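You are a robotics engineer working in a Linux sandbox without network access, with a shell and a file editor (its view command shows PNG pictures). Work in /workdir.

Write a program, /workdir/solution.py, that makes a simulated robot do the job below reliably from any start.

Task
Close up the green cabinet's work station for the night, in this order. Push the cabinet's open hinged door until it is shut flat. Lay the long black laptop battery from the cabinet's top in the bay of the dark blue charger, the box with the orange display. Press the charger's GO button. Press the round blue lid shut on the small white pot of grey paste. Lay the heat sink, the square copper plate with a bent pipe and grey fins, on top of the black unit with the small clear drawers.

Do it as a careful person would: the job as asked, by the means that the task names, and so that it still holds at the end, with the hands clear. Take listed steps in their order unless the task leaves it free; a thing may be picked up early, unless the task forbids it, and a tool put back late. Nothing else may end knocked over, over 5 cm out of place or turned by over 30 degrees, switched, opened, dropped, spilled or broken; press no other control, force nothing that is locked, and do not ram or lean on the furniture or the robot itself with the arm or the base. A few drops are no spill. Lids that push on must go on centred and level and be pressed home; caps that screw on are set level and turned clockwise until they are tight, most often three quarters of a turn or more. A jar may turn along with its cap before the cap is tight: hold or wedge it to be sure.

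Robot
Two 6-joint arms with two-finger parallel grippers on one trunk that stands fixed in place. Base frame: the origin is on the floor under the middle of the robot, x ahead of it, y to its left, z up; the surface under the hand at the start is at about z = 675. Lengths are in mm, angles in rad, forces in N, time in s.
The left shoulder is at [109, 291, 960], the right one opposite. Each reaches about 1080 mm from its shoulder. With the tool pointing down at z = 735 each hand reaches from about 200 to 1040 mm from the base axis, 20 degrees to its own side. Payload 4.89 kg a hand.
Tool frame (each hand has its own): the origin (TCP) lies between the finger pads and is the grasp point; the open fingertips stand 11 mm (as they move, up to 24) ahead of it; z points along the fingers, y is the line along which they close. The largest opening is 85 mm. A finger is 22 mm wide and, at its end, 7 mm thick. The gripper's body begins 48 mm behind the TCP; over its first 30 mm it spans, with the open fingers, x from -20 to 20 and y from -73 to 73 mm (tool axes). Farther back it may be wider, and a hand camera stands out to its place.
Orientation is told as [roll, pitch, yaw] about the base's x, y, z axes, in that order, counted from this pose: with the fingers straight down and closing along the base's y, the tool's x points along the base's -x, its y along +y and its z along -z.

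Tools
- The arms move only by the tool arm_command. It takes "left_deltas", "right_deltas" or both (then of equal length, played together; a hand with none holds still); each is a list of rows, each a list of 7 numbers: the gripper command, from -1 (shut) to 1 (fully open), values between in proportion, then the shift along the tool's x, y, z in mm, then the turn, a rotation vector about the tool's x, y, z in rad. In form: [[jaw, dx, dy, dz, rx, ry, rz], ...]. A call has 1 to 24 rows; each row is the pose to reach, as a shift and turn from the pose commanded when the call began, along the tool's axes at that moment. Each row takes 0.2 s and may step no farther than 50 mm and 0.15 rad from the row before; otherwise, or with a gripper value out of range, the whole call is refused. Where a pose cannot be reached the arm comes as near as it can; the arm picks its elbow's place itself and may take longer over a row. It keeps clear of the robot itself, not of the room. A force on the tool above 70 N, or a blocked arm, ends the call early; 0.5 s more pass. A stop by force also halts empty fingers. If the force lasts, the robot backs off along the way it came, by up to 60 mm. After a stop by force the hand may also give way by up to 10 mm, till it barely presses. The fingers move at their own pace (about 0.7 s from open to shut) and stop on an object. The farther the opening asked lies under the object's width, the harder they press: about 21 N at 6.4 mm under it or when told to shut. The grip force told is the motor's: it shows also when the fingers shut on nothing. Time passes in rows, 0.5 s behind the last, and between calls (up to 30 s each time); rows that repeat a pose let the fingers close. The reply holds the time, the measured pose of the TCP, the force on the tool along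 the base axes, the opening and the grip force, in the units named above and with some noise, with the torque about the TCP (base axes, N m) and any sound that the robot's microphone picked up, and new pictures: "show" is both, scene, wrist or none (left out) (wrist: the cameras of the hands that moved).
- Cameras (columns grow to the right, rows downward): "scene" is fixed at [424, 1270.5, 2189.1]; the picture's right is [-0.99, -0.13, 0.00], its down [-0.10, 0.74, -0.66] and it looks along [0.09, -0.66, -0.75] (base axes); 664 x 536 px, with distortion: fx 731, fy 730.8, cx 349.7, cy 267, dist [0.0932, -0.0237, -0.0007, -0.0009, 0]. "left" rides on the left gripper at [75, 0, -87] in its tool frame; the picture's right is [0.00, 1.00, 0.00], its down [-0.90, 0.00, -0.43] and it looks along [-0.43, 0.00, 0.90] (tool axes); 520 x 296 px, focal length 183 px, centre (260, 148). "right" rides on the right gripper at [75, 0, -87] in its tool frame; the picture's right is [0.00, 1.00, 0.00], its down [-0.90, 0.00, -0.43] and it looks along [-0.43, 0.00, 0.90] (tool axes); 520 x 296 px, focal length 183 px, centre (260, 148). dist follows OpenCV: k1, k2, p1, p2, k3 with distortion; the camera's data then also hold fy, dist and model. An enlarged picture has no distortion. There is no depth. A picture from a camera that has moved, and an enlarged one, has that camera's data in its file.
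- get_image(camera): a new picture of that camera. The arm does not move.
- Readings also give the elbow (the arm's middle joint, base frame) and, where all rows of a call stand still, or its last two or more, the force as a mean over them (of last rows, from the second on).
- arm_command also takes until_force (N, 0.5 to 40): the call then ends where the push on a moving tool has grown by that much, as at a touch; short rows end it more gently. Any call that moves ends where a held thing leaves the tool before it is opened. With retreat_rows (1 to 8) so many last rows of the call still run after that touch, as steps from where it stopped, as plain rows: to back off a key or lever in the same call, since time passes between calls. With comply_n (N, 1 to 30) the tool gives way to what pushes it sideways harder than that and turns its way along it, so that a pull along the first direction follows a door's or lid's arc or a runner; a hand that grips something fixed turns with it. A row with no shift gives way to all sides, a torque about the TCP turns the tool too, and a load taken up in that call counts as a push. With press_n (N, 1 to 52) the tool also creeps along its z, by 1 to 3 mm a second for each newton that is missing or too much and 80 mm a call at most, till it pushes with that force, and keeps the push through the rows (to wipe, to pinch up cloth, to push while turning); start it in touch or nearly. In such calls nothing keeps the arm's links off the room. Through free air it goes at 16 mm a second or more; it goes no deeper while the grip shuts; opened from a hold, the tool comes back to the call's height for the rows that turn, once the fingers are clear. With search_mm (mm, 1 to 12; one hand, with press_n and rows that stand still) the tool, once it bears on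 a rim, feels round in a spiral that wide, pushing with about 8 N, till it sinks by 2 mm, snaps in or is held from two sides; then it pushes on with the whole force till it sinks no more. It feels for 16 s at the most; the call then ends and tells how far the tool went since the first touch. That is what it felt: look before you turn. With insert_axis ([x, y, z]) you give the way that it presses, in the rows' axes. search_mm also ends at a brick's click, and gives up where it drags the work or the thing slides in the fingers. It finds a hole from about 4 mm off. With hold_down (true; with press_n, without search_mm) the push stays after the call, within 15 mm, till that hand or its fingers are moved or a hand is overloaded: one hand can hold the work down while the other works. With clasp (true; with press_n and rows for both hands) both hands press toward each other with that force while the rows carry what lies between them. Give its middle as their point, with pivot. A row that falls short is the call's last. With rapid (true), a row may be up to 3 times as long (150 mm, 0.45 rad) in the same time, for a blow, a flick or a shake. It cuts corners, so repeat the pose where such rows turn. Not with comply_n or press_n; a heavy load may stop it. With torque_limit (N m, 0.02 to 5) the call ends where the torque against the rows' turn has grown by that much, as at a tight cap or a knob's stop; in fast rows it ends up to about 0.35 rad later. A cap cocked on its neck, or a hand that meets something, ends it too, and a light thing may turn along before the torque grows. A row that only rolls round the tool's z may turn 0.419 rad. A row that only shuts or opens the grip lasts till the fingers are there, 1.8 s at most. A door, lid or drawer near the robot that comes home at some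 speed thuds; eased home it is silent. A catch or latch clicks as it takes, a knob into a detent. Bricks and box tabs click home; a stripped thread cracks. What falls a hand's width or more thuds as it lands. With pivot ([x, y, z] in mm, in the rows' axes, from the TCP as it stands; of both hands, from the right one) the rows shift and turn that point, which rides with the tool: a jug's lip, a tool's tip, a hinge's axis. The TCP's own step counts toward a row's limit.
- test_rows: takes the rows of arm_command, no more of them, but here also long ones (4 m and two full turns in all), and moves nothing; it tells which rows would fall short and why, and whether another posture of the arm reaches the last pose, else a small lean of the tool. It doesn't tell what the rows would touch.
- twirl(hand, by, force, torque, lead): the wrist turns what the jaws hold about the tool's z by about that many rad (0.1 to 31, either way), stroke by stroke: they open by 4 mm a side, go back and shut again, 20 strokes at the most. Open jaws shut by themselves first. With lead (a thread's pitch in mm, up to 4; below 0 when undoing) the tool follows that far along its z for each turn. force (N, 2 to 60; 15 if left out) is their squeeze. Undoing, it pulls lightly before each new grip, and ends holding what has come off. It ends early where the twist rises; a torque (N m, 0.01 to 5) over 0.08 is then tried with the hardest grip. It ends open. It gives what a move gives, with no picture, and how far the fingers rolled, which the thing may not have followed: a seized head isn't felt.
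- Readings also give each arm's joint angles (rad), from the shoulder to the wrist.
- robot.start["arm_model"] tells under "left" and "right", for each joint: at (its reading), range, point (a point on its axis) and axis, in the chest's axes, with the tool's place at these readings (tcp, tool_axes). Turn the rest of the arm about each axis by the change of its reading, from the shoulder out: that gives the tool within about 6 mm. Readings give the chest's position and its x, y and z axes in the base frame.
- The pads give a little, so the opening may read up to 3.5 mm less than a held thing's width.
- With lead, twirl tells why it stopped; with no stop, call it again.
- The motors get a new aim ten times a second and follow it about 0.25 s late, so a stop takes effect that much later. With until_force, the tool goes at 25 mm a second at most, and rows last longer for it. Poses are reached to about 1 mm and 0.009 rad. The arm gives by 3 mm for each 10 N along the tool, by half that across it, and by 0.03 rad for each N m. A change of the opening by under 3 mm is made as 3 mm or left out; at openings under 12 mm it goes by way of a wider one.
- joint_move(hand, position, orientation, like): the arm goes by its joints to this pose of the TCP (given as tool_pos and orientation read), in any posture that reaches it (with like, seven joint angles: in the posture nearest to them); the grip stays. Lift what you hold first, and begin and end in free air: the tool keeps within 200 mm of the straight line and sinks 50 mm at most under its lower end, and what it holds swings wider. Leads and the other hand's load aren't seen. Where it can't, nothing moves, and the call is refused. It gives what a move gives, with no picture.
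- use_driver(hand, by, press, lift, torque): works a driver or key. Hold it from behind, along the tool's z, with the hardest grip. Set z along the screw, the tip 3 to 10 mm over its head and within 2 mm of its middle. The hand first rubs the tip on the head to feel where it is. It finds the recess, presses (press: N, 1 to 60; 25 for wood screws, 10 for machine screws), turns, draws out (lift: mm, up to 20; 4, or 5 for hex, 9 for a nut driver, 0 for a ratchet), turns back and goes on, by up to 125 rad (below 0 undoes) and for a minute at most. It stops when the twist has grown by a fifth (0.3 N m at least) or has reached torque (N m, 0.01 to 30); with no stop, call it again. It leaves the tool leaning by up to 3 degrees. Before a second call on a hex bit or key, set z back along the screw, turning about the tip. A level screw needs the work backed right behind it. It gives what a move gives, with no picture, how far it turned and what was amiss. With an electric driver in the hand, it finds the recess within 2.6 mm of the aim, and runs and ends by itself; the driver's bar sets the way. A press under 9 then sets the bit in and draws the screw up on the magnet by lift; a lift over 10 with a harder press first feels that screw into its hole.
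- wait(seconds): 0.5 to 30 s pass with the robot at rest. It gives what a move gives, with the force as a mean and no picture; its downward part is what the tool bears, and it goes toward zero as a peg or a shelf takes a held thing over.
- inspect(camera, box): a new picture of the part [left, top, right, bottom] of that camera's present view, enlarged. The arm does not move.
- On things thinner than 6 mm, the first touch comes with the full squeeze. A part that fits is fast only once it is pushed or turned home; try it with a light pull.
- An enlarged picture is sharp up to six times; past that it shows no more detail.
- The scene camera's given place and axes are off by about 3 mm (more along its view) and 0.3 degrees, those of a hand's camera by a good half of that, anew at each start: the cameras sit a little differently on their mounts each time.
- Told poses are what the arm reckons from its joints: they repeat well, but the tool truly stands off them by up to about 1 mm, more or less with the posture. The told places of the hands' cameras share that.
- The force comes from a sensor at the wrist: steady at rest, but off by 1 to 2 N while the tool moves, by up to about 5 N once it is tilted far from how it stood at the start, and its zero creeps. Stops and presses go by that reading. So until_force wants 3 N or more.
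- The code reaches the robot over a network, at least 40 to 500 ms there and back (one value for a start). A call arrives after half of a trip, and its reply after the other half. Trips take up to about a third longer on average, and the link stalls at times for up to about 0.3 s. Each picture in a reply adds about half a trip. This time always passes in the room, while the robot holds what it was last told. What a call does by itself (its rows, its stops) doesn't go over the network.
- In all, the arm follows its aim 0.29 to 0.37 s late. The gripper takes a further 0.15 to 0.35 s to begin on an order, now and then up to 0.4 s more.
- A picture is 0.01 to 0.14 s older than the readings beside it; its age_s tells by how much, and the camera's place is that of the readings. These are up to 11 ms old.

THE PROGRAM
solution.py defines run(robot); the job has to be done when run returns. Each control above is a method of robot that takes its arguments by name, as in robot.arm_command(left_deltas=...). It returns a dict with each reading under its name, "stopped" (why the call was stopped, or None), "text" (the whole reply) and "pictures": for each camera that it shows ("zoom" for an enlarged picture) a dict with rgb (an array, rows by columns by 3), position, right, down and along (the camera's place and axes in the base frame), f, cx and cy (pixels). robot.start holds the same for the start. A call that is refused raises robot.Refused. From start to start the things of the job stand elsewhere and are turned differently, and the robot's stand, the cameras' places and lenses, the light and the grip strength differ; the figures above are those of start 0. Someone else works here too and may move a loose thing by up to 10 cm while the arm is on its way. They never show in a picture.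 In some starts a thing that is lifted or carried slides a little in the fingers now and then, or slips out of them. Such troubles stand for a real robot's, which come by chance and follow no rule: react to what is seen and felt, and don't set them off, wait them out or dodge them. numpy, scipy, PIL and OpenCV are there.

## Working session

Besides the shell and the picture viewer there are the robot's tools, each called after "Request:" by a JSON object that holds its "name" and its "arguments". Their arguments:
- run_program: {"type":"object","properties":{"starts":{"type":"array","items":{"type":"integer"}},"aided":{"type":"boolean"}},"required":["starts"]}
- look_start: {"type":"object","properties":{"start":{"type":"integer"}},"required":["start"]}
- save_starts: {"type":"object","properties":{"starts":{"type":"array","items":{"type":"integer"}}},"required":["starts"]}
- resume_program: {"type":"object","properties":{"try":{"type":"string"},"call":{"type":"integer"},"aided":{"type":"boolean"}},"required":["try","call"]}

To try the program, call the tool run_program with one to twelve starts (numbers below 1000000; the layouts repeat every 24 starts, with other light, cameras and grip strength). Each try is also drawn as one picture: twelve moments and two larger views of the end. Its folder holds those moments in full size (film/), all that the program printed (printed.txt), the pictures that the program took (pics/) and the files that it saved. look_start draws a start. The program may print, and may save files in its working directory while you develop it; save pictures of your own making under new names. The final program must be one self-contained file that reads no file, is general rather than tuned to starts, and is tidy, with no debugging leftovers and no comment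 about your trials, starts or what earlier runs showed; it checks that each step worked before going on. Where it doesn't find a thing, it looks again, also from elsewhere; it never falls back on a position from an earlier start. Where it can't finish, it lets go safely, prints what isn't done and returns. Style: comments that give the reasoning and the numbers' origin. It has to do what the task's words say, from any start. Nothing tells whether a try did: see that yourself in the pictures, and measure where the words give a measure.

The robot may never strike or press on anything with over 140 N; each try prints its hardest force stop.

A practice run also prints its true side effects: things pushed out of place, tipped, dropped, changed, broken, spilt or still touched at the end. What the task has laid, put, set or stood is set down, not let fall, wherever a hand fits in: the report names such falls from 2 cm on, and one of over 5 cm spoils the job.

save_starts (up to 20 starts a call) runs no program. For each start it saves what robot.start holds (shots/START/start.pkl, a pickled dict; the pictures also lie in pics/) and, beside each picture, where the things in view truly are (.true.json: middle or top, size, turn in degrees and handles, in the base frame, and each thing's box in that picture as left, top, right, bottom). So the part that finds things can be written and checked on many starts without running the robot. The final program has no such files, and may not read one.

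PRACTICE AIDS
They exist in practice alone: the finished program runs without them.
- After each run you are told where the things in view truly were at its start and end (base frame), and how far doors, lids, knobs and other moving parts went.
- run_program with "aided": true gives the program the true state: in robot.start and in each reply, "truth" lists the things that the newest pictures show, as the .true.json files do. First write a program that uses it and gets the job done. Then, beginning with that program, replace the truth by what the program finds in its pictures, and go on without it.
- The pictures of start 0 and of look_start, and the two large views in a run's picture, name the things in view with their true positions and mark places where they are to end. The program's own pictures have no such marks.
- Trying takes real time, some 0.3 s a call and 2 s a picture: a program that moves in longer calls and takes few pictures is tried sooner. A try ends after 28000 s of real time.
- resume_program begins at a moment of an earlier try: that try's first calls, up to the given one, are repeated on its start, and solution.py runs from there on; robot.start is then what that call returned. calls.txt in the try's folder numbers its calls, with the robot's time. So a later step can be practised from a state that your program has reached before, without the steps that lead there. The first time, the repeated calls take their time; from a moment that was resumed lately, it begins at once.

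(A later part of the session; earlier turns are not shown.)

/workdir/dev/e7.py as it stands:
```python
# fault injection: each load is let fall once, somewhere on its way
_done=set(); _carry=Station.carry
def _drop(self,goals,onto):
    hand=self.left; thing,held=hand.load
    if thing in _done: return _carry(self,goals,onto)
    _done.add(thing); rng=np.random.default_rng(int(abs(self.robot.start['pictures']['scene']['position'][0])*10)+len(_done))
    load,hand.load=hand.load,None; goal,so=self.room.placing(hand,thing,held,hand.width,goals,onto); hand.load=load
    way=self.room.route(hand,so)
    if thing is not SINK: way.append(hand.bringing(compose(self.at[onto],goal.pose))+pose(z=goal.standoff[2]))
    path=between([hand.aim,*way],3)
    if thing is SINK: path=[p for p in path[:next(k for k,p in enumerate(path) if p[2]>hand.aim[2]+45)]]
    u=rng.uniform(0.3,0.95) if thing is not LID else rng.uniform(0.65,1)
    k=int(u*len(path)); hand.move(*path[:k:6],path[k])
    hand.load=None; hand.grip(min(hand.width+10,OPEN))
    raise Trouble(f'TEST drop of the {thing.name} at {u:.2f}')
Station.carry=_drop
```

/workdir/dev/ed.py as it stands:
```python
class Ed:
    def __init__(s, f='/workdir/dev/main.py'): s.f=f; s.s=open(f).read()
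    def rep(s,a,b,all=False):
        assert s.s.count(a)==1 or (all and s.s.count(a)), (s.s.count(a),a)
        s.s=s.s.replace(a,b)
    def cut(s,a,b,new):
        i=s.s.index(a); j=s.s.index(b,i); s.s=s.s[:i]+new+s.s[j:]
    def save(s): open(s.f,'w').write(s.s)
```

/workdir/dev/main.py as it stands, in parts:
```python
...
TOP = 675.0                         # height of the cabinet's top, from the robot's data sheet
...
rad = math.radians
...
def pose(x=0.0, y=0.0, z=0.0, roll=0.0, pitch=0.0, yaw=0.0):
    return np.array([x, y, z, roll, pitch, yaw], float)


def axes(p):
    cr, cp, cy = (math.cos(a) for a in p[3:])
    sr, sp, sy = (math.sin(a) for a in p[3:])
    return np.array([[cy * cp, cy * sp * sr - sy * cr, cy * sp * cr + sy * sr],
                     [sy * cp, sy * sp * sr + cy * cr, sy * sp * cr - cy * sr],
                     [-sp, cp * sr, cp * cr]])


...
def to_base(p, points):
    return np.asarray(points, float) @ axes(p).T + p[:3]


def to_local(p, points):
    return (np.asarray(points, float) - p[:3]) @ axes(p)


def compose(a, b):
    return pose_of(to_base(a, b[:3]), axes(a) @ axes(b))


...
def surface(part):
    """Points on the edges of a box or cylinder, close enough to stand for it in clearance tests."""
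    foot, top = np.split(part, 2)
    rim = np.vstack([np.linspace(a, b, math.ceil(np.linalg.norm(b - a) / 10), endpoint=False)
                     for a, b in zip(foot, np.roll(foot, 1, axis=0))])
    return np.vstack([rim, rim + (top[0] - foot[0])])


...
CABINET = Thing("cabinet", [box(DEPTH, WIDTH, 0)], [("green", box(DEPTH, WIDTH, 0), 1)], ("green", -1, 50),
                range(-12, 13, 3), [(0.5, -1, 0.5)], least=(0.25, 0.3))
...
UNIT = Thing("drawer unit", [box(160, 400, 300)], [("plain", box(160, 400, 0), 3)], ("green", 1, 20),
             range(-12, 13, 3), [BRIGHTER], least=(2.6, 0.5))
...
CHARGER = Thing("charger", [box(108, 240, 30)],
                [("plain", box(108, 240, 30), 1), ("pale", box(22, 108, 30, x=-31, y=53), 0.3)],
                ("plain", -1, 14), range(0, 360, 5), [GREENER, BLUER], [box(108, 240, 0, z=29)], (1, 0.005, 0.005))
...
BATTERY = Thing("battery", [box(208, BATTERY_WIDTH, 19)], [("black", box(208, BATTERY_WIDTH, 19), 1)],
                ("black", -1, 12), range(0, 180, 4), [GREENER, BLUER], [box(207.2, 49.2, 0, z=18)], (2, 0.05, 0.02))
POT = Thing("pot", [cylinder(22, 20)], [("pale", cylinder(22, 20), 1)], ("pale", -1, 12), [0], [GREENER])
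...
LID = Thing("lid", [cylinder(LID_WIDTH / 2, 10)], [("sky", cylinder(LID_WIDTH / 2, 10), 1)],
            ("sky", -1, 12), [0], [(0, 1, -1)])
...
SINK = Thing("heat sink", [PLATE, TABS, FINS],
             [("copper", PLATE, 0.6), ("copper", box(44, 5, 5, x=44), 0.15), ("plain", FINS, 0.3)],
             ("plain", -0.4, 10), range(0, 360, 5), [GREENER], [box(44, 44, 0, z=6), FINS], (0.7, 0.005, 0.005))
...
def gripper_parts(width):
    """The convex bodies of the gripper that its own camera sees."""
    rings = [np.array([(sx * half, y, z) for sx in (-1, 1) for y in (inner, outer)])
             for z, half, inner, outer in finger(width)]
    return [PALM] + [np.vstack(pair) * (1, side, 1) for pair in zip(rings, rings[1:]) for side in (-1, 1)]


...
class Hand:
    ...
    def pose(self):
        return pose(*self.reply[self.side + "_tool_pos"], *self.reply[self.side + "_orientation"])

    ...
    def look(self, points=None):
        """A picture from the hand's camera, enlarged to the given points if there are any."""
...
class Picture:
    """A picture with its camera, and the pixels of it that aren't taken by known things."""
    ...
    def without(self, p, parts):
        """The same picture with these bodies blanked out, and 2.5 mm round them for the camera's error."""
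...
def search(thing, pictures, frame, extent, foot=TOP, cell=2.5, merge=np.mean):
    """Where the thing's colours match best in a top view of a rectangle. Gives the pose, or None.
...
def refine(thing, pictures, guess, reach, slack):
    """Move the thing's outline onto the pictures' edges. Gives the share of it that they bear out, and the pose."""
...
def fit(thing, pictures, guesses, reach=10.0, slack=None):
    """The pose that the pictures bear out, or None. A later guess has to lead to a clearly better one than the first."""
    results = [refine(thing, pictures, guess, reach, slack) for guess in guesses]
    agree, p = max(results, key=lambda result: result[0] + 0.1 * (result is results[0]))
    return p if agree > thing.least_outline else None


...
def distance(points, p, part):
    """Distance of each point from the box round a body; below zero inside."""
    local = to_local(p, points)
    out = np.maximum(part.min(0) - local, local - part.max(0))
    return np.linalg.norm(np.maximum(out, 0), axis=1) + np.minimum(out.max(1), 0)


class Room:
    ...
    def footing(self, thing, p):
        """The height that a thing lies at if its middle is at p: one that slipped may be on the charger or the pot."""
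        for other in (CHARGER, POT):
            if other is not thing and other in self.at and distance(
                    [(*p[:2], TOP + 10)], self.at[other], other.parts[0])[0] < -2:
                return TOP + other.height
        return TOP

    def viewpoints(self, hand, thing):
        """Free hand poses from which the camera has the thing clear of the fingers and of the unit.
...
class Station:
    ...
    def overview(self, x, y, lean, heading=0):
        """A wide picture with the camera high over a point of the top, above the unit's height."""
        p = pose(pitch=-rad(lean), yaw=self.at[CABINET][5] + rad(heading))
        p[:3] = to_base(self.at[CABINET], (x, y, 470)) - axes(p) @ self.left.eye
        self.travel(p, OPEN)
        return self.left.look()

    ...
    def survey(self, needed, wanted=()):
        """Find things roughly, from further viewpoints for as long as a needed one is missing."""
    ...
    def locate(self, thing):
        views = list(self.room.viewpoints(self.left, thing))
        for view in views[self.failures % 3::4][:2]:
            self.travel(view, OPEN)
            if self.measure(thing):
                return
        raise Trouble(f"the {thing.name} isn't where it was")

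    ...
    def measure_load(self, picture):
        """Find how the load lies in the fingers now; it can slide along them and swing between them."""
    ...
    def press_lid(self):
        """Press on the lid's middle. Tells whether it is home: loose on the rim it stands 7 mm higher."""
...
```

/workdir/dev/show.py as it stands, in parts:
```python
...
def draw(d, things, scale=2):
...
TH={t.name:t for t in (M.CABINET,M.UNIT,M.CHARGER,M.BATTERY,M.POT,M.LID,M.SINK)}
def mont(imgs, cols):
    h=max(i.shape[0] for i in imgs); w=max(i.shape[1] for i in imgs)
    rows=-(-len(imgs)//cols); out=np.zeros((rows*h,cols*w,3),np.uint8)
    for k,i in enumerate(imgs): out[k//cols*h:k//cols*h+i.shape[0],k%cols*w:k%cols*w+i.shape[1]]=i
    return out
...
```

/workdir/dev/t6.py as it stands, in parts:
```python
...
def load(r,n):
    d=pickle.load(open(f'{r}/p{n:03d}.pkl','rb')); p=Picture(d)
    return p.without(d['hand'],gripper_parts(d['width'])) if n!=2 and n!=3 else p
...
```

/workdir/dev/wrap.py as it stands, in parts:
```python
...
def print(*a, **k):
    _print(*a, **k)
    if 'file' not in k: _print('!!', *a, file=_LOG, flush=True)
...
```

```bash
cd /workdir && cat > dev/t15.py <<'E'
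import sys,pickle,glob; sys.path.insert(0,'/workdir/dev')
from main import *
import main as M
from show import TH, draw, mont
from scipy.optimize import linprog
N={'charger':'battery charger','battery':'high-capacity spare battery','pot':'thermal paste pot','lid':'paste pot lid','heat sink':'copper heat sink'}
def f(p): return 'None' if p is None else '[' + ' '.join('%.0f' % v for v in np.r_[p[:3], np.degrees(p[3:])]) + ']'
def resting(at,thing,p):
    flat=pose(*p[:2],TOP,yaw=p[5]); foot=thing.points[thing.points[:,2]==0]
    under=np.zeros(len(foot))
    for o in (CHARGER,POT):
        if o is not thing and o in at: under=np.maximum(under,o.height*(distance(to_base(flat,foot)+(0,0,5),at[o],o.parts[0])<0))
    z,a,b=linprog((1,*thing.middle[:2]),-np.c_[np.ones(len(foot)),foot[:,:2]],-under,bounds=(None,None)).x
    return flat+pose(z=z,roll=math.atan(b),pitch=-math.atan(a))
ims=[]
for a in sys.argv[1:]:
    fn,n=a.split(':'); d=pickle.load(open('runs/020_start'+fn+'.pkl','rb')); th=TH[n]
    at={TH[k]:v for k,v in d['at'].items()}
    t={t['name']:t for t in d['truth']}[N[n]]
    if n=='lid':
        pot={t['name']:t for t in d['truth']}[N['pot']]; print('pot',pot['centre'],f(at.get(POT)))
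    pic=Picture(d).without(d['hand'],gripper_parts(d['width'])).without(at[UNIT],UNIT.parts)
    last=at[th]; middle=pose(*to_base(last,th.middle),yaw=at[CABINET][5])
    rough=search(th,[pic],middle,(2*th.radius+90,)*2,TOP+15,cell=2)
    print(a,'true',t['centre'],t.get('yaw'),t.get('tilt'),'rough',f(rough))
    best=(0,None)
    for sh in [(0,0),(10,0),(-10,0),(0,10),(0,-10)]:
        g=resting(at,th,compose(rough,pose(*sh)))
        ag,p=refine(th,[pic],g,12,(8,0.15,0.15))
        print('   ',sh,f(g),'%.2f'%ag,f(p),np.round(to_base(p,th.middle)-t['centre'],1))
        if ag>best[0]: best=(ag,p)
    ims.append(draw(d,[(th.parts,best[1],(255,0,255))] if best[1] is not None else [],520/d['rgb'].shape[1]))
cv2.imwrite('dev/m.png',mont(ims,3)[...,::-1])
E
python3 dev/t15.py 65/p052:battery 65/p054:battery 69/p052:battery 69/p054:battery 62/p154:lid 62/p163:lid
```

```text
65/p052:battery true [696.0, 114.0, 714.0] -153.0 17 rough [688 107 690 0 0 28]
    (0, 0) [688 107 705 9 14 28] 0.50 [689 113 714 19 16 27] [-3.5 -2.9  8.2]
    (10, 0) [697 112 703 8 13 28] 0.53 [694 113 704 12 15 27] [ 0.8 -1.7 -1.4]
    (-10, 0) [679 103 705 0 0 28] 0.54 [694 112 702 11 15 27] [ 0.4 -2.1 -2.5]
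    (0, 10) [683 116 705 0 0 28] 0.54 [694 113 703 11 15 27] [ 0.5 -2.  -2.2]
    (0, -10) [693 98 704 6 14 28] 0.50 [689 113 713 19 16 27] [-3.5 -3.   7.5]
65/p054:battery true [696.0, 114.0, 714.0] -153.0 17 rough [682 107 690 0 0 24]
    (0, 0) [682 107 705 0 0 24] 0.39 [682 105 702 -0 14 27] [-11.7  -7.5  -3.2]
    (10, 0) [691 111 704 6 14 24] 0.57 [695 114 700 8 14 27] [ 1.2  0.2 -4.9]
    (-10, 0) [673 103 705 0 0 24] 0.33 [676 104 702 8 2 29] [-19.  -11.   -2.4]
    (0, 10) [678 116 705 0 0 24] 0.36 [685 109 702 8 8 29] [-9.7 -5.8 -2.5]
    (0, -10) [686 98 705 0 0 24] 0.36 [684 109 701 6 7 26] [-10.9  -5.5  -4.1]
69/p052:battery true [721.0, 128.0, 700.0] -87.0 29 rough [718 129 690 0 0 92]
    (0, 0) [718 129 690 31 0 92] 0.57 [711 135 705 19 17 90] [-6.6  9.6 13.6]
    (10, 0) [717 139 694 19 -5 92] 0.56 [712 134 705 17 15 90] [-6.6  7.9 13.7]
    (-10, 0) [718 119 690 31 0 92] 0.57 [711 135 705 19 17 90] [-6.6  9.5 13.6]
    (0, 10) [708 129 690 31 0 92] 0.57 [711 134 707 20 16 90] [-6.7  8.  15.3]
    (0, -10) [728 130 675 0 0 92] 0.56 [719 129 683 -3 10 91] [-2.6  2.5 -7.5]
69/p054:battery true [721.0, 128.0, 700.0] -87.0 29 rough [720 125 690 0 0 92]
    (0, 0) [720 125 690 31 0 92] 0.00 [714 135 698 17 4 92] [-3.8  7.7  6.9]
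    (10, 0) [719 135 690 31 0 92] 0.00 [714 137 698 18 5 92] [-4.   9.6  7.4]
    (-10, 0) [720 115 690 31 0 92] 0.00 [715 124 696 16 20 90] [-3.2 -0.9  5. ]
    (0, 10) [710 125 690 31 0 92] 0.00 [714 135 698 17 4 92] [-3.9  7.9  7.3]
    (0, -10) [730 126 675 0 0 92] 0.71 [720 130 687 -4 5 92] [-1.5  2.7 -3.5]
pot [683.0, 324.0, 685.0] [681 322 675 0 0 -0]
62/p154:lid true [706.0, 323.0, 692.0] -90.0 33 rough [703 321 690 0 0 -0]
    (0, 0) [703 321 689 5 29 -0] 0.87 [701 322 694 1 32 -0] [-2.6 -1.3  6. ]
    (10, 0) [713 321 688 2 28 -0] 0.88 [701 322 694 1 32 -0] [-2.6 -1.3  5.9]
    (-10, 0) [693 321 692 18 32 -0] 0.88 [701 322 694 1 33 -0] [-2.6 -1.3  6.2]
    (0, 10) [703 331 688 -16 25 -0] 0.87 [701 322 694 -0 32 -0] [-2.6 -1.2  5.8]
    (0, -10) [702 311 688 17 23 -0] 0.87 [701 322 694 1 32 -0] [-2.6 -1.3  5.8]
pot [683.0, 324.0, 685.0] [1047 271 675 0 0 -0]
62/p163:lid true [706.0, 323.0, 692.0] -90.0 33 rough [705 321 690 0 0 -0]
    (0, 0) [705 321 675 0 0 -0] 0.54 [704 321 689 -1 3 -0] [-1.5 -2.2  1.6]
    (10, 0) [715 321 675 0 0 -0] 0.84 [704 321 693 0 30 -0] [ 0.1 -2.3  5.1]
    (-10, 0) [695 321 675 0 0 -0] 0.49 [705 323 682 3 -1 -0] [-1.1 -0.3 -5.2]
    (0, 10) [705 331 675 0 0 -0] 0.85 [704 321 693 0 30 -0] [ 0.1 -2.3  5.1]
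    (0, -10) [704 311 675 0 0 -0] 0.84 [704 321 693 0 30 -0] [ 0.1 -2.3  5.1]
```

View /workdir/dev/m.png

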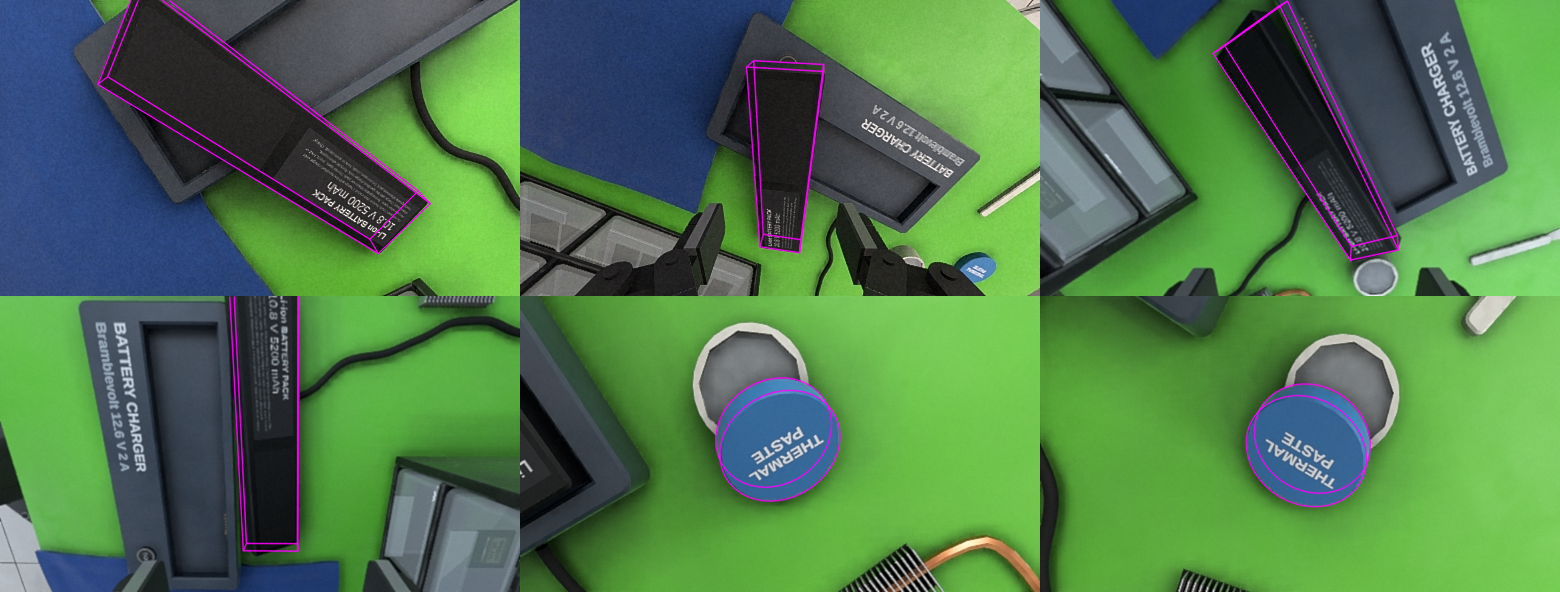

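```bash
cd /workdir && python3 - <<'E'
import sys; sys.path.insert(0,'dev')
from ed import Ed
e=Ed()
e.rep('''from scipy.spatial.transform import Rotation
''','''from scipy.optimize import linprog
from scipy.spatial.transform import Rotation
''')
e.rep('''        self.height = self.corners[:, 2].max()
''','''        rims = [np.split(surface(part), 2)[0] for part in parts]
        self.foot = np.vstack([np.linspace(rim, rim.mean(0), 4, endpoint=False).reshape(-1, 3) for rim in rims])
        self.height = self.corners[:, 2].max()
''')
e.rep('''def search(thing, pictures, frame, extent, foot=TOP, cell=2.5, merge=np.mean):
    """Where the thing's colours match best in a top view of a rectangle. Gives the pose, or None.
''','''def search(thing, pictures, frame, extent, cell=2.5, merge=np.mean):
    """Where the thing's colours match best on a rectangle of the frame's plane. Gives the pose, or None.
''')
e.rep('''    grid = to_base(frame, np.stack([*np.meshgrid(xs, ys, indexing="ij"), np.zeros((len(xs), len(ys)))], -1))
    grid[..., 2] = foot + thing.patches[0][1][:, 2].max()
''','''    heights = np.full((len(xs), len(ys)), thing.patches[0][1][:, 2].max())
    grid = to_base(frame, np.stack([*np.meshgrid(xs, ys, indexing="ij"), heights], -1))
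''')
e.rep('''pose(*grid[at][:2], foot, yaw=frame[5] + rad(turn))''','''compose(frame, pose(xs[at[0]], ys[at[1]], yaw=rad(turn)))''')
e.rep('''    """Distance of each point from the box round a body; below zero inside."""
    local = to_local(p, points)
    out = np.maximum(part.min(0) - local, local - part.max(0))
''','''    """Distance of each point from a box or cylinder; below zero inside."""
    local = to_local(p, points)
    out = np.maximum(part.min(0) - local, local - part.max(0))
    if len(part) > 8:
        out = np.stack([np.hypot(*local.T[:2]) - part[:, 0].max(), out[:, 2]], 1)
''')
e.cut('''    def footing(self, thing, p):''','''    def viewpoints(''','''    def resting(self, thing, p):
        """How a thing lies whose upper face is at p's: one that slipped may be on the charger or the pot, or lean there.

        Its foot is the lowest plane that clears them. An overlap of under 4 mm is put down to the cameras' error.
        """
        flat = pose(*to_base(p, (0, 0, thing.height))[:2], TOP, yaw=p[5])
        under = np.zeros(len(thing.foot))
        for other in SUPPORTS:
            if other in self.at and thing not in SUPPORTS:
                under[distance(to_base(flat + pose(z=10), thing.foot), self.at[other], other.parts[0]) < -4] = other.height
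        rows = thing.foot + (0, 0, 1)
        along, across, z = linprog(rows.mean(0), -rows, -under, bounds=(None, None)).x.round(3)
        lying = flat + pose(z=z, roll=math.atan(across), pitch=-math.atan(along))
        return compose(lying, pose(along * thing.height, across * thing.height))

''')
e.rep('''

# ---------------------------------------------------------------- the gripper and the arm''','''
SUPPORTS = (POT, CHARGER)                   # what a load is carried over, and may fall on


# ---------------------------------------------------------------- the gripper and the arm''')
e.rep('''pose(*found[:2], self.room.footing(thing, found), yaw=found[5])''','''self.room.resting(thing, found)''')
e.cut('''        middle = pose(*to_base(last, thing.middle), yaw=self.at[CABINET][5])
''','''        if found is None:
            return False''','''        if picture is None:
            picture = self.left.look(to_base(last, thing.middle + (thing.corners - thing.middle) * (1 + 25 / thing.radius)))
        picture = picture.without(self.at[UNIT], UNIT.parts)
        guesses = [last]
        # The second search is at the height and slope that follow from the first.
        for _ in range(2):
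            rough = search(thing, [picture], compose(guesses[0], pose(*thing.middle[:2])), (2 * thing.radius + 90,) * 2, 2)
            if rough is not None:
                guesses = [self.room.resting(thing, rough), last]
        # Colours mislead in a slanting view, so the last pose is tried as well. On another thing
        # it may lie part way down into the bay or over the pot's rim.
        found = fit(thing, [picture], guesses, slack=(6, 0.1, 0.05) if perched(guesses[0]) else None)
        # Against the dark charger the battery's outline is faint; there its colour has to do.
        if (found is None and rough is not None and thing is BATTERY
                and distance(to_base(rough, thing.points), self.at[CHARGER], CHARGER.parts[0]).min() < 10):
            found = rough
''')
e.rep('''pose(*to_base(found, (0, 0, thing.height))[:2], self.room.footing(thing, found), yaw=found[5])''','''self.room.resting(thing, found)''')
e.rep('''        p, hand.load = compose(hand.pose, held), None
        self.at[thing] = pose(*p[:2], self.room.footing(thing, p), yaw=p[5])
''','''        self.at[thing], hand.load = self.room.resting(thing, compose(hand.pose, held)), None
''')
e.rep('''class Room:''','''def perched(p):
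    """Whether a thing at p lies or leans on another."""
    return p[2] > TOP + 2


class Room:''')
e.rep('''        if thing is not SINK:
            self.measure_load(hand.look())''','''        # The heat sink is mostly out of the camera's view, and only the bare top sets off an outline well.
        if thing is not SINK and not perched(compose(self.origin, held) - pose(z=5)):
            self.measure_load(hand.look())''')
e.rep('''if self.at[BATTERY][2] == TOP or not self.measure''','''if not perched(self.at[BATTERY]) or not self.measure''')
e.rep('''        if self.at[LID][2] != TOP + POT.height:
            self.survey([POT])
            self.locate(POT)
        elif self.press_lid():
            return''','''        off = np.linalg.norm((self.at[LID] - self.at[POT])[:2]) if POT in self.at else math.inf
        if off > 40:
            self.survey([POT])
            self.locate(POT)
        elif off < 10 and self.press_lid():
            return''')
e.rep('''        return search(SINK, [self.overview(x, y, 30)], unit, UNIT.corners[0, :2] * 2, TOP + UNIT.height) is not None''',
'''        return search(SINK, [self.overview(x, y, 30)], unit + pose(z=UNIT.height), UNIT.corners[0, :2] * 2) is not None''')
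e.save()
E
grep -n "footing" dev/*.py | grep -v main_v; python3 - <<'E'
import sys,time; sys.path.insert(0,'/workdir/dev')
from main import *
def f(p): return '[' + ' '.join('%.1f' % v for v in np.r_[p[:3], np.degrees(p[3:])]) + ']'
r=Room(); r.at[POT]=pose(0,0,TOP); r.at[CHARGER]=pose(500,0,TOP)
t=time.time()
for x in (0,10,17,19,23,30,38,41,43,50): print(x,f(r.resting(LID,pose(x,0,TOP))))
for x in (0,40,52,60,100,150,160): print(x,f(r.resting(BATTERY,pose(500+x,0,TOP))),f(r.resting(BATTERY,pose(500+x,0,TOP,yaw=1.57))))
print(f(r.resting(SINK,pose(200,0,TOP,yaw=1))),f(r.resting(CHARGER,pose(200,0,TOP,yaw=1))),time.time()-t)
E
python3 dev/t8.py main '01[5689]*' '020*' | cut -c1-700
```

```text
0 [0.0 0.0 695.0 0.0 -0.0 0.0]
10 [10.0 0.0 695.0 0.0 -0.0 0.0]
17 [10.8 0.0 699.2 0.0 38.4 0.0]
19 [13.1 0.0 697.4 0.0 36.5 0.0]
23 [17.4 0.0 695.1 0.0 33.9 0.0]
30 [25.2 0.4 691.0 2.5 28.8 0.0]
38 [34.1 0.0 686.9 0.0 22.9 0.0]
41 [37.2 0.0 686.6 0.0 22.5 0.0]
43 [43.0 0.0 675.0 0.0 -0.0 0.0]
50 [50.0 0.0 675.0 0.0 -0.0 0.0]
0 [500.0 0.0 705.0 0.0 -0.0 0.0] [500.0 0.0 705.0 0.0 -0.0 90.0]
40 [540.0 0.0 705.0 0.0 -0.0 0.0] [540.0 0.0 705.0 0.0 -0.0 90.0]
52 [546.8 0.0 705.8 0.0 15.7 0.0] [538.0 0.0 717.6 47.5 -0.0 90.0]
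60 [555.2 0.0 703.3 0.0 14.6 0.0] [547.9 0.0 705.7 39.6 -0.0 90.0]
100 [596.4 0.0 695.7 0.0 10.9 0.0] [600.0 0.0 675.0 0.0 -0.0 90.0]
150 [647.3 0.0 690.4 0.0 8.2 0.0] [650.0 0.0 675.0 0.0 -0.0 90.0]
160 [660.0 0.0 675.0 0.0 -0.0 0.0] [660.0 0.0 675.0 0.0 -0.0 90.0]
[200.0 0.0 675.0 0.0 -0.0 57.3] [200.0 0.0 675.0 0.0 -0.0 57.3] 0.045867919921875
survey charger 62 rms 3.4 bad:
survey battery 62 rms 5.2 bad: 020_62/047:30 020_66/036:17
survey pot 88 rms 3.4 bad:
survey lid 88 rms 3.2 bad:
survey heat sink 88 rms 3.6 bad:
measure charger 138 rms 2.7 bad:
measure battery 247 rms 3.1 bad: 015_25/020:None 015_28/020:None 015_28/065:None 015_29/020:None 015_30/020:None 015_32/020:None 015_33/020:None 015_34/060:None 015_35/020:None 015_37/020:None 015_38/020:None 018_34/063:9 018_42/044:8 019_55/056:8 020_65/054:21 020_66/084:9 020_66/107:8 020_67/053:14 020_69/052:8
measure pot 46 rms 2.7 bad: 020_62/158:None 020_62/167:None 020_62/176:None 020_62/178:None 020_62/187:None
measure lid 89 rms 2.6 bad: 019_46/075:None 019_46/077:None 020_62/172:None
measure heat sink 107 rms 2.8 bad: 018_32/117:None 018_34/145:None 018_39/116:None 018_42/126:None 018_43/119:None 018_44/104:None 019_46/123:None 019_47/120:None 019_48/115:None 019_50/135:None 019_51/118:None 019_53/121:None 019_54/134:None 019_55/114:None 019_58/116:None 019_60/125:None 019_61/119:None 020_63/177:None 020_66/250:None
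```

```bash
cd /workdir && python3 - <<'E'
import sys; sys.path.insert(0,'dev')
from ed import Ed
e=Ed()
e.rep('''        return compose(lying, pose(along * thing.height, across * thing.height))
''','''        return lying - pose(*axes(lying)[:2, 2] * thing.height)
''')
e.rep('''not perched(compose(self.origin, held) - pose(z=5))''','''not perched(compose(self.origin, held))''')
e.save()
E
cat dev/main.py dev/wrap.py dev/e7.py > solution.py; python3 -c "import solution"; rm -f log.txt
```

```text
(no output)
```

Request:
{"name": "run_program", "arguments": {"starts": [62,65,67,68,69], "aided": true}}

```text
start 62: the program ran to its end; ended at 362 s after 221 calls; force stops 0; side effects: none; picture: runs/021_start62/film.png
truly, at the start (base frame, mm): green cabinet left door middle [436.0, 343.0, 341.0], turned to 15.0 degrees (shut 0.0, open 100.0); high-capacity spare battery middle [782.0, 100.0, 687.0], turned -83.0 degrees; battery charger bay top [655.0, 150.0, 693.0], turned -90.0 degrees; charge button middle [606.0, 70.0, 707.0], slid to -0.0 (shut 0.0, open 2.0); thermal paste pot middle [683.0, 324.0, 685.0], turned 19.0 degrees; copper heat sink middle [841.0, 365.0, 680.0], turned -171.0 degrees; small parts cabinet top top [920.0, -40.0, 975.0], turned -90.0 degrees
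truly, at the end (base frame, mm): green cabinet left door middle [485.0, 338.0, 341.0], turned to -0.0 degrees (shut 0.0, open 100.0); high-capacity spare battery middle [651.0, 151.0, 704.0], turned -91.0 degrees; battery charger bay top [653.0, 151.0, 694.0], turned -91.0 degrees; charge button middle [603.0, 72.0, 709.0], slid to -0.0 (shut 0.0, open 2.0); thermal paste pot middle [682.0, 324.0, 685.0], turned 19.0 degrees; copper heat sink middle [927.0, 4.0, 980.0], turned -136.0 degrees; small parts cabinet top top [920.0, -40.0, 975.0], turned -90.0 degrees; paste pot lid middle [682.0, 324.0, 693.0], turned -92.0 degrees; top left small parts cabinet drawer middle [915.0, 106.0, 923.0], slid to 0.0 (shut 0.0, open 125.0); plastic paste spreader middle [582.0, 365.0, 678.0], turned -10.0 degrees; second left small parts cabinet drawer middle [915.0, 106.0, 850.0], slid to 0.0 (shut 0.0, open 125.0); battery charger middle [636.0, 151.0, 691.0], turned -91.0 degrees; top second small parts cabinet drawer middle [915.0, 9.0, 923.0], slid to 0.0 (shut 0.0, open 125.0); wireless card middle [880.0, 106.0, 761.0], turned -90.0 degrees; battery charger plug middle [1044.0, 250.0, 860.0], turned -90.0 degrees; third left small parts cabinet drawer middle [915.0, 106.0, 777.0], slid to 0.0 (shut 0.0, open 125.0)
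truly, parts that move: green cabinet left door turns from 0 (shut) to 100 (open) degrees: 15 at the start, -0 to 15 on the way, -0 at the end; charge button slides from 0 (shut) to 2 (open) mm: -0 at the start, -0 to 1.5 on the way, -0 at the end; top left small parts cabinet drawer slides from 0 (shut) to 125 (open) mm: 0 at the start, 0 to 0 on the way, 0 at the end; second left small parts cabinet drawer slides from 0 (shut) to 125 (open) mm: 0 at the start, 0 to 0 on the way, 0 at the end; green cabinet right door turns from 0 (shut) to 100 (open) degrees: 0 at the start, 0 to 0 on the way, 0 at the end; top second small parts cabinet drawer slides from 0 (shut) to 125 (open) mm: 0 at the start, 0 to 0 on the way, 0 at the end; third left small parts cabinet drawer slides from 0 (shut) to 125 (open) mm: 0 at the start, 0 to 0 on the way, 0 at the end; second second small parts cabinet drawer slides from 0 (shut) to 125 (open) mm: 0 at the start, 0 to 0 on the way, 0 at the end
lay the battery in the charger: TEST drop of the battery at 0.85
press the lid on the pot: TEST drop of the lid at 0.79
lay the heat sink on the unit: TEST drop of the heat sink at 0.57
lay the heat sink on the unit: the fingers didn't close on the heat sink
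All done.

start 65: the program ran to its end; ended at 548 s after 331 calls; force stops 0; side effects: none; picture: runs/021_start65/film.png
truly, at the start (base frame, mm): green cabinet left door middle [436.0, 343.0, 341.0], turned to 15.0 degrees (shut 0.0, open 100.0); high-capacity spare battery middle [788.0, 107.0, 687.0], turned 101.0 degrees; battery charger bay top [655.0, 150.0, 693.0], turned -90.0 degrees; charge button middle [606.0, 70.0, 707.0], slid to -0.0 (shut 0.0, open 2.0); thermal paste pot middle [737.0, 321.0, 685.0], turned -140.0 degrees; copper heat sink middle [909.0, 362.0, 680.0], turned -146.0 degrees; small parts cabinet top top [920.0, -40.0, 975.0], turned -90.0 degrees
truly, at the end (base frame, mm): green cabinet left door middle [485.0, 338.0, 341.0], turned to -0.0 degrees (shut 0.0, open 100.0); high-capacity spare battery middle [657.0, 148.0, 703.0], turned -90.0 degrees; battery charger bay top [655.0, 147.0, 693.0], turned -90.0 degrees; charge button middle [606.0, 67.0, 707.0], slid to -0.0 (shut 0.0, open 2.0); thermal paste pot middle [739.0, 319.0, 685.0], turned -141.0 degrees; copper heat sink middle [928.0, 12.0, 980.0], turned -136.0 degrees; small parts cabinet top top [920.0, -40.0, 975.0], turned -90.0 degrees; paste pot lid middle [739.0, 319.0, 693.0], turned -95.0 degrees; top left small parts cabinet drawer middle [915.0, 105.0, 923.0], slid to 0.0 (shut 0.0, open 125.0); plastic paste spreader middle [583.0, 364.0, 678.0], turned -10.0 degrees; second left small parts cabinet drawer middle [915.0, 105.0, 850.0], slid to 0.0 (shut 0.0, open 125.0); battery charger middle [638.0, 147.0, 690.0], turned -90.0 degrees; wireless card middle [881.0, 105.0, 761.0], turned -90.0 degrees; top second small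 parts cabinet drawer middle [915.0, 8.0, 923.0], slid to 0.0 (shut 0.0, open 125.0); battery charger plug middle [1044.0, 250.0, 860.0], turned -90.0 degrees; third left small parts cabinet drawer middle [915.0, 105.0, 777.0], slid to 0.0 (shut 0.0, open 125.0)
truly, parts that move: green cabinet left door turns from 0 (shut) to 100 (open) degrees: 15 at the start, -0 to 15 on the way, -0 at the end; charge button slides from 0 (shut) to 2 (open) mm: -0 at the start, -0 to 1.5 on the way, -0 at the end; top left small parts cabinet drawer slides from 0 (shut) to 125 (open) mm: 0 at the start, 0 to 0 on the way, 0 at the end; second left small parts cabinet drawer slides from 0 (shut) to 125 (open) mm: 0 at the start, 0 to 0 on the way, 0 at the end; top second small parts cabinet drawer slides from 0 (shut) to 125 (open) mm: 0 at the start, 0 to 0 on the way, 0 at the end; green cabinet right door turns from 0 (shut) to 100 (open) degrees: 0 at the start, 0 to 0 on the way, 0 at the end; third left small parts cabinet drawer slides from 0 (shut) to 125 (open) mm: 0 at the start, 0 to 0 on the way, 0 at the end; second second small parts cabinet drawer slides from 0 (shut) to 125 (open) mm: 0 at the start, 0 to 0 on the way, 0 at the end
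lay the battery in the charger: the battery slipped out of the fingers
lay the battery in the charger: the battery slipped out of the fingers
press the lid on the pot: TEST drop of the lid at 0.97
press the lid on the pot: the lid lies askew in the fingers
press the lid on the pot: the lid isn't where it was
press the lid on the pot: the lid isn't where it was
press the lid on the pot: the lid lies askew in the fingers
press the lid on the pot: the lid lies askew in the fingers
press the lid on the pot: the lid lies askew in the fingers
press the lid on the pot: the lid lies askew in the fingers
press the lid on the pot: the lid isn't where it was
lay the heat sink on the unit: TEST drop of the heat sink at 0.51
All done.

start 67: the program ran to its end; ended at 503 s after 255 calls; force stops 0; side effects: none; picture: runs/021_start67/film.png
truly, at the start (base frame, mm): green cabinet left door middle [436.0, 293.0, 341.0], turned to 15.0 degrees (shut 0.0, open 100.0); high-capacity spare battery middle [797.0, 83.0, 684.0], turned -114.0 degrees; battery charger bay top [654.0, 100.0, 693.0], turned -90.0 degrees; charge button middle [606.0, 20.0, 707.0], slid to -0.0 (shut 0.0, open 2.0); thermal paste pot middle [508.0, 221.0, 685.0], turned -44.0 degrees; copper heat sink middle [823.0, 326.0, 680.0], turned -19.0 degrees; small parts cabinet top top [920.0, -90.0, 975.0], turned -90.0 degrees
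truly, at the end (base frame, mm): green cabinet left door middle [485.0, 288.0, 341.0], turned to -0.0 degrees (shut 0.0, open 100.0); high-capacity spare battery middle [651.0, 102.0, 703.0], turned -89.0 degrees; battery charger bay top [653.0, 103.0, 693.0], turned -89.0 degrees; charge button middle [605.0, 22.0, 708.0], slid to -0.0 (shut 0.0, open 2.0); thermal paste pot middle [509.0, 220.0, 685.0], turned -44.0 degrees; copper heat sink middle [823.0, 326.0, 680.0], turned -19.0 degrees; small parts cabinet top top [920.0, -90.0, 975.0], turned -90.0 degrees; battery charger cord middle [909.0, 196.0, 703.0]; battery charger plug middle [1044.0, 200.0, 860.0], turned -90.0 degrees; second left small parts cabinet drawer middle [915.0, 55.0, 850.0], slid to 0.0 (shut 0.0, open 125.0); third left small parts cabinet drawer middle [915.0, 55.0, 777.0], slid to 0.0 (shut 0.0, open 125.0); two-gigabyte memory module middle [917.0, 72.0, 688.0], turned 0.0 degrees; top left small parts cabinet drawer middle [915.0, 55.0, 923.0], slid to 0.0 (shut 0.0, open 125.0); bottom left small parts cabinet drawer middle [915.0, 55.0, 704.0], slid to -0.0 (shut 0.0, open 125.0); plastic paste spreader middle [583.0, 314.0, 678.0], turned -10.0 degrees; battery charger middle [636.0, 103.0, 690.0], turned -89.0 degrees
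truly, parts that move: green cabinet left door turns from 0 (shut) to 100 (open) degrees: 15 at the start, -0 to 15 on the way, -0 at the end; charge button slides from 0 (shut) to 2 (open) mm: -0 at the start, -0 to 1.5 on the way, -0 at the end; top left small parts cabinet drawer slides from 0 (shut) to 125 (open) mm: 0 at the start, 0 to 0 on the way, 0 at the end; second left small parts cabinet drawer slides from 0 (shut) to 125 (open) mm: 0 at the start, 0 to 0 on the way, 0 at the end; top second small parts cabinet drawer slides from 0 (shut) to 125 (open) mm: 0 at the start, 0 to 0 on the way, 0 at the end; green cabinet right door turns from 0 (shut) to 100 (open) degrees: 0 at the start, 0 to 0 on the way, 0 at the end; third left small parts cabinet drawer slides from 0 (shut) to 125 (open) mm: 0 at the start, 0 to 0 on the way, 0 at the end; second second small parts cabinet drawer slides from 0 (shut) to 125 (open) mm: 0 at the start, 0 to 0 on the way, 0 at the end
lay the battery in the charger: TEST drop of the battery at 0.73
press the lid on the pot: TEST drop of the lid at 0.85
lay the heat sink on the unit: the heat sink isn't where it was
lay the heat sink on the unit: the heat sink isn't where it was
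lay the heat sink on the unit: the heat sink isn't where it was
lay the heat sink on the unit: the heat sink isn't where it was
lay the heat sink on the unit: the heat sink isn't where it was
lay the heat sink on the unit: the heat sink isn't where it was
lay the heat sink on the unit: the heat sink isn't where it was
lay the heat sink on the unit: the heat sink isn't where it was
lay the heat sink on the unit: the heat sink isn't where it was
lay the heat sink on the unit: the heat sink isn't where it was
lay the heat sink on the unit: the heat sink isn't where it was
lay the heat sink on the unit: the heat sink isn't where it was
Not done: lay the heat sink on the unit, withdraw

start 68: the program ran to its end; ended at 278 s after 150 calls; force stops 0; side effects: none; picture: runs/021_start68/film.png
truly, at the start (base frame, mm): green cabinet left door middle [436.0, 293.0, 341.0], turned to 15.0 degrees (shut 0.0, open 100.0); high-capacity spare battery middle [751.0, 33.0, 687.0], turned 83.0 degrees; battery charger bay top [655.0, 100.0, 693.0], turned -90.0 degrees; charge button middle [606.0, 20.0, 707.0], slid to -0.0 (shut 0.0, open 2.0); thermal paste pot middle [690.0, 257.0, 685.0], turned -87.0 degrees; copper heat sink middle [948.0, 326.0, 680.0], turned -54.0 degrees; small parts cabinet top top [920.0, -90.0, 975.0], turned -90.0 degrees
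truly, at the end (base frame, mm): green cabinet left door middle [485.0, 288.0, 341.0], turned to -0.0 degrees (shut 0.0, open 100.0); high-capacity spare battery middle [653.0, 101.0, 704.0], turned -90.0 degrees; battery charger bay top [655.0, 103.0, 694.0], turned -90.0 degrees; charge button middle [606.0, 23.0, 709.0], slid to -0.0 (shut 0.0, open 2.0); thermal paste pot middle [692.0, 257.0, 685.0], turned -87.0 degrees; copper heat sink middle [925.0, -1.0, 980.0], turned -135.0 degrees; small parts cabinet top top [920.0, -90.0, 975.0], turned -90.0 degrees; paste pot lid middle [692.0, 257.0, 693.0], turned -71.0 degrees; top left small parts cabinet drawer middle [915.0, 56.0, 923.0], slid to 0.0 (shut 0.0, open 125.0); plastic paste spreader middle [582.0, 315.0, 678.0], turned -10.0 degrees; second left small parts cabinet drawer middle [915.0, 56.0, 850.0], slid to 0.0 (shut 0.0, open 125.0); battery charger middle [638.0, 103.0, 691.0], turned -90.0 degrees; top second small parts cabinet drawer middle [915.0, -41.0, 923.0], slid to 0.0 (shut 0.0, open 125.0); wireless card middle [880.0, 56.0, 761.0], turned -90.0 degrees; battery charger plug middle [1044.0, 200.0, 860.0], turned -90.0 degrees
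truly, parts that move: green cabinet left door turns from 0 (shut) to 100 (open) degrees: 15 at the start, -0 to 15 on the way, -0 at the end; charge button slides from 0 (shut) to 2 (open) mm: -0 at the start, -0 to 1.5 on the way, -0 at the end; top left small parts cabinet drawer slides from 0 (shut) to 125 (open) mm: 0 at the start, 0 to 0 on the way, 0 at the end; second left small parts cabinet drawer slides from 0 (shut) to 125 (open) mm: 0 at the start, 0 to 0 on the way, 0 at the end; top second small parts cabinet drawer slides from 0 (shut) to 125 (open) mm: 0 at the start, 0 to 0 on the way, 0 at the end; green cabinet right door turns from 0 (shut) to 100 (open) degrees: 0 at the start, 0 to 0 on the way, 0 at the end; third left small parts cabinet drawer slides from 0 (shut) to 125 (open) mm: 0 at the start, 0 to 0 on the way, 0 at the end; second second small parts cabinet drawer slides from 0 (shut) to 125 (open) mm: 0 at the start, 0 to 0 on the way, 0 at the end
lay the battery in the charger: TEST drop of the battery at 0.65
press the lid on the pot: TEST drop of the lid at 0.87
lay the heat sink on the unit: TEST drop of the heat sink at 0.51
All done.

start 69: the program ran to its end; ended at 288 s after 163 calls; force stops 0; side effects: none; picture: runs/021_start69/film.png
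truly, at the start (base frame, mm): green cabinet left door middle [436.0, 293.0, 341.0], turned to 15.0 degrees (shut 0.0, open 100.0); high-capacity spare battery middle [794.0, 32.0, 687.0], turned -78.0 degrees; battery charger bay top [655.0, 100.0, 693.0], turned -90.0 degrees; charge button middle [606.0, 20.0, 707.0], slid to -0.0 (shut 0.0, open 2.0); thermal paste pot middle [728.0, 264.0, 685.0], turned 157.0 degrees; copper heat sink middle [836.0, 291.0, 680.0], turned -90.0 degrees; small parts cabinet top top [920.0, -90.0, 975.0], turned -90.0 degrees
truly, at the end (base frame, mm): green cabinet left door middle [485.0, 288.0, 341.0], turned to -0.0 degrees (shut 0.0, open 100.0); high-capacity spare battery middle [651.0, 102.0, 703.0], turned -90.0 degrees; battery charger bay top [653.0, 102.0, 693.0], turned -90.0 degrees; charge button middle [605.0, 22.0, 708.0], slid to -0.0 (shut 0.0, open 2.0); thermal paste pot middle [729.0, 264.0, 685.0], turned 157.0 degrees; copper heat sink middle [929.0, -5.0, 980.0], turned -134.0 degrees; small parts cabinet top top [920.0, -90.0, 975.0], turned -90.0 degrees; paste pot lid middle [729.0, 264.0, 693.0], turned -94.0 degrees; top left small parts cabinet drawer middle [915.0, 55.0, 923.0], slid to 0.0 (shut 0.0, open 125.0); plastic paste spreader middle [583.0, 314.0, 678.0], turned -10.0 degrees; second left small parts cabinet drawer middle [915.0, 55.0, 850.0], slid to 0.0 (shut 0.0, open 125.0); battery charger middle [636.0, 102.0, 690.0], turned -90.0 degrees; top second small parts cabinet drawer middle [915.0, -42.0, 923.0], slid to 0.0 (shut 0.0, open 125.0); battery charger plug middle [1044.0, 200.0, 860.0], turned -90.0 degrees
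truly, parts that move: green cabinet left door turns from 0 (shut) to 100 (open) degrees: 15 at the start, -0 to 15 on the way, -0 at the end; charge button slides from 0 (shut) to 2 (open) mm: -0 at the start, -0 to 1.5 on the way, -0 at the end; top left small parts cabinet drawer slides from 0 (shut) to 125 (open) mm: 0 at the start, 0 to 0 on the way, 0 at the end; second left small parts cabinet drawer slides from 0 (shut) to 125 (open) mm: 0 at the start, 0 to 0 on the way, 0 at the end; top second small parts cabinet drawer slides from 0 (shut) to 125 (open) mm: 0 at the start, 0 to 0 on the way, 0 at the end; green cabinet right door turns from 0 (shut) to 100 (open) degrees: 0 at the start, 0 to 0 on the way, 0 at the end; third left small parts cabinet drawer slides from 0 (shut) to 125 (open) mm: 0 at the start, 0 to 0 on the way, 0 at the end; second second small parts cabinet drawer slides from 0 (shut) to 125 (open) mm: 0 at the start, 0 to 0 on the way, 0 at the end
lay the battery in the charger: TEST drop of the battery at 0.36
press the lid on the pot: TEST drop of the lid at 0.86
lay the heat sink on the unit: TEST drop of the heat sink at 0.70
All done.
```

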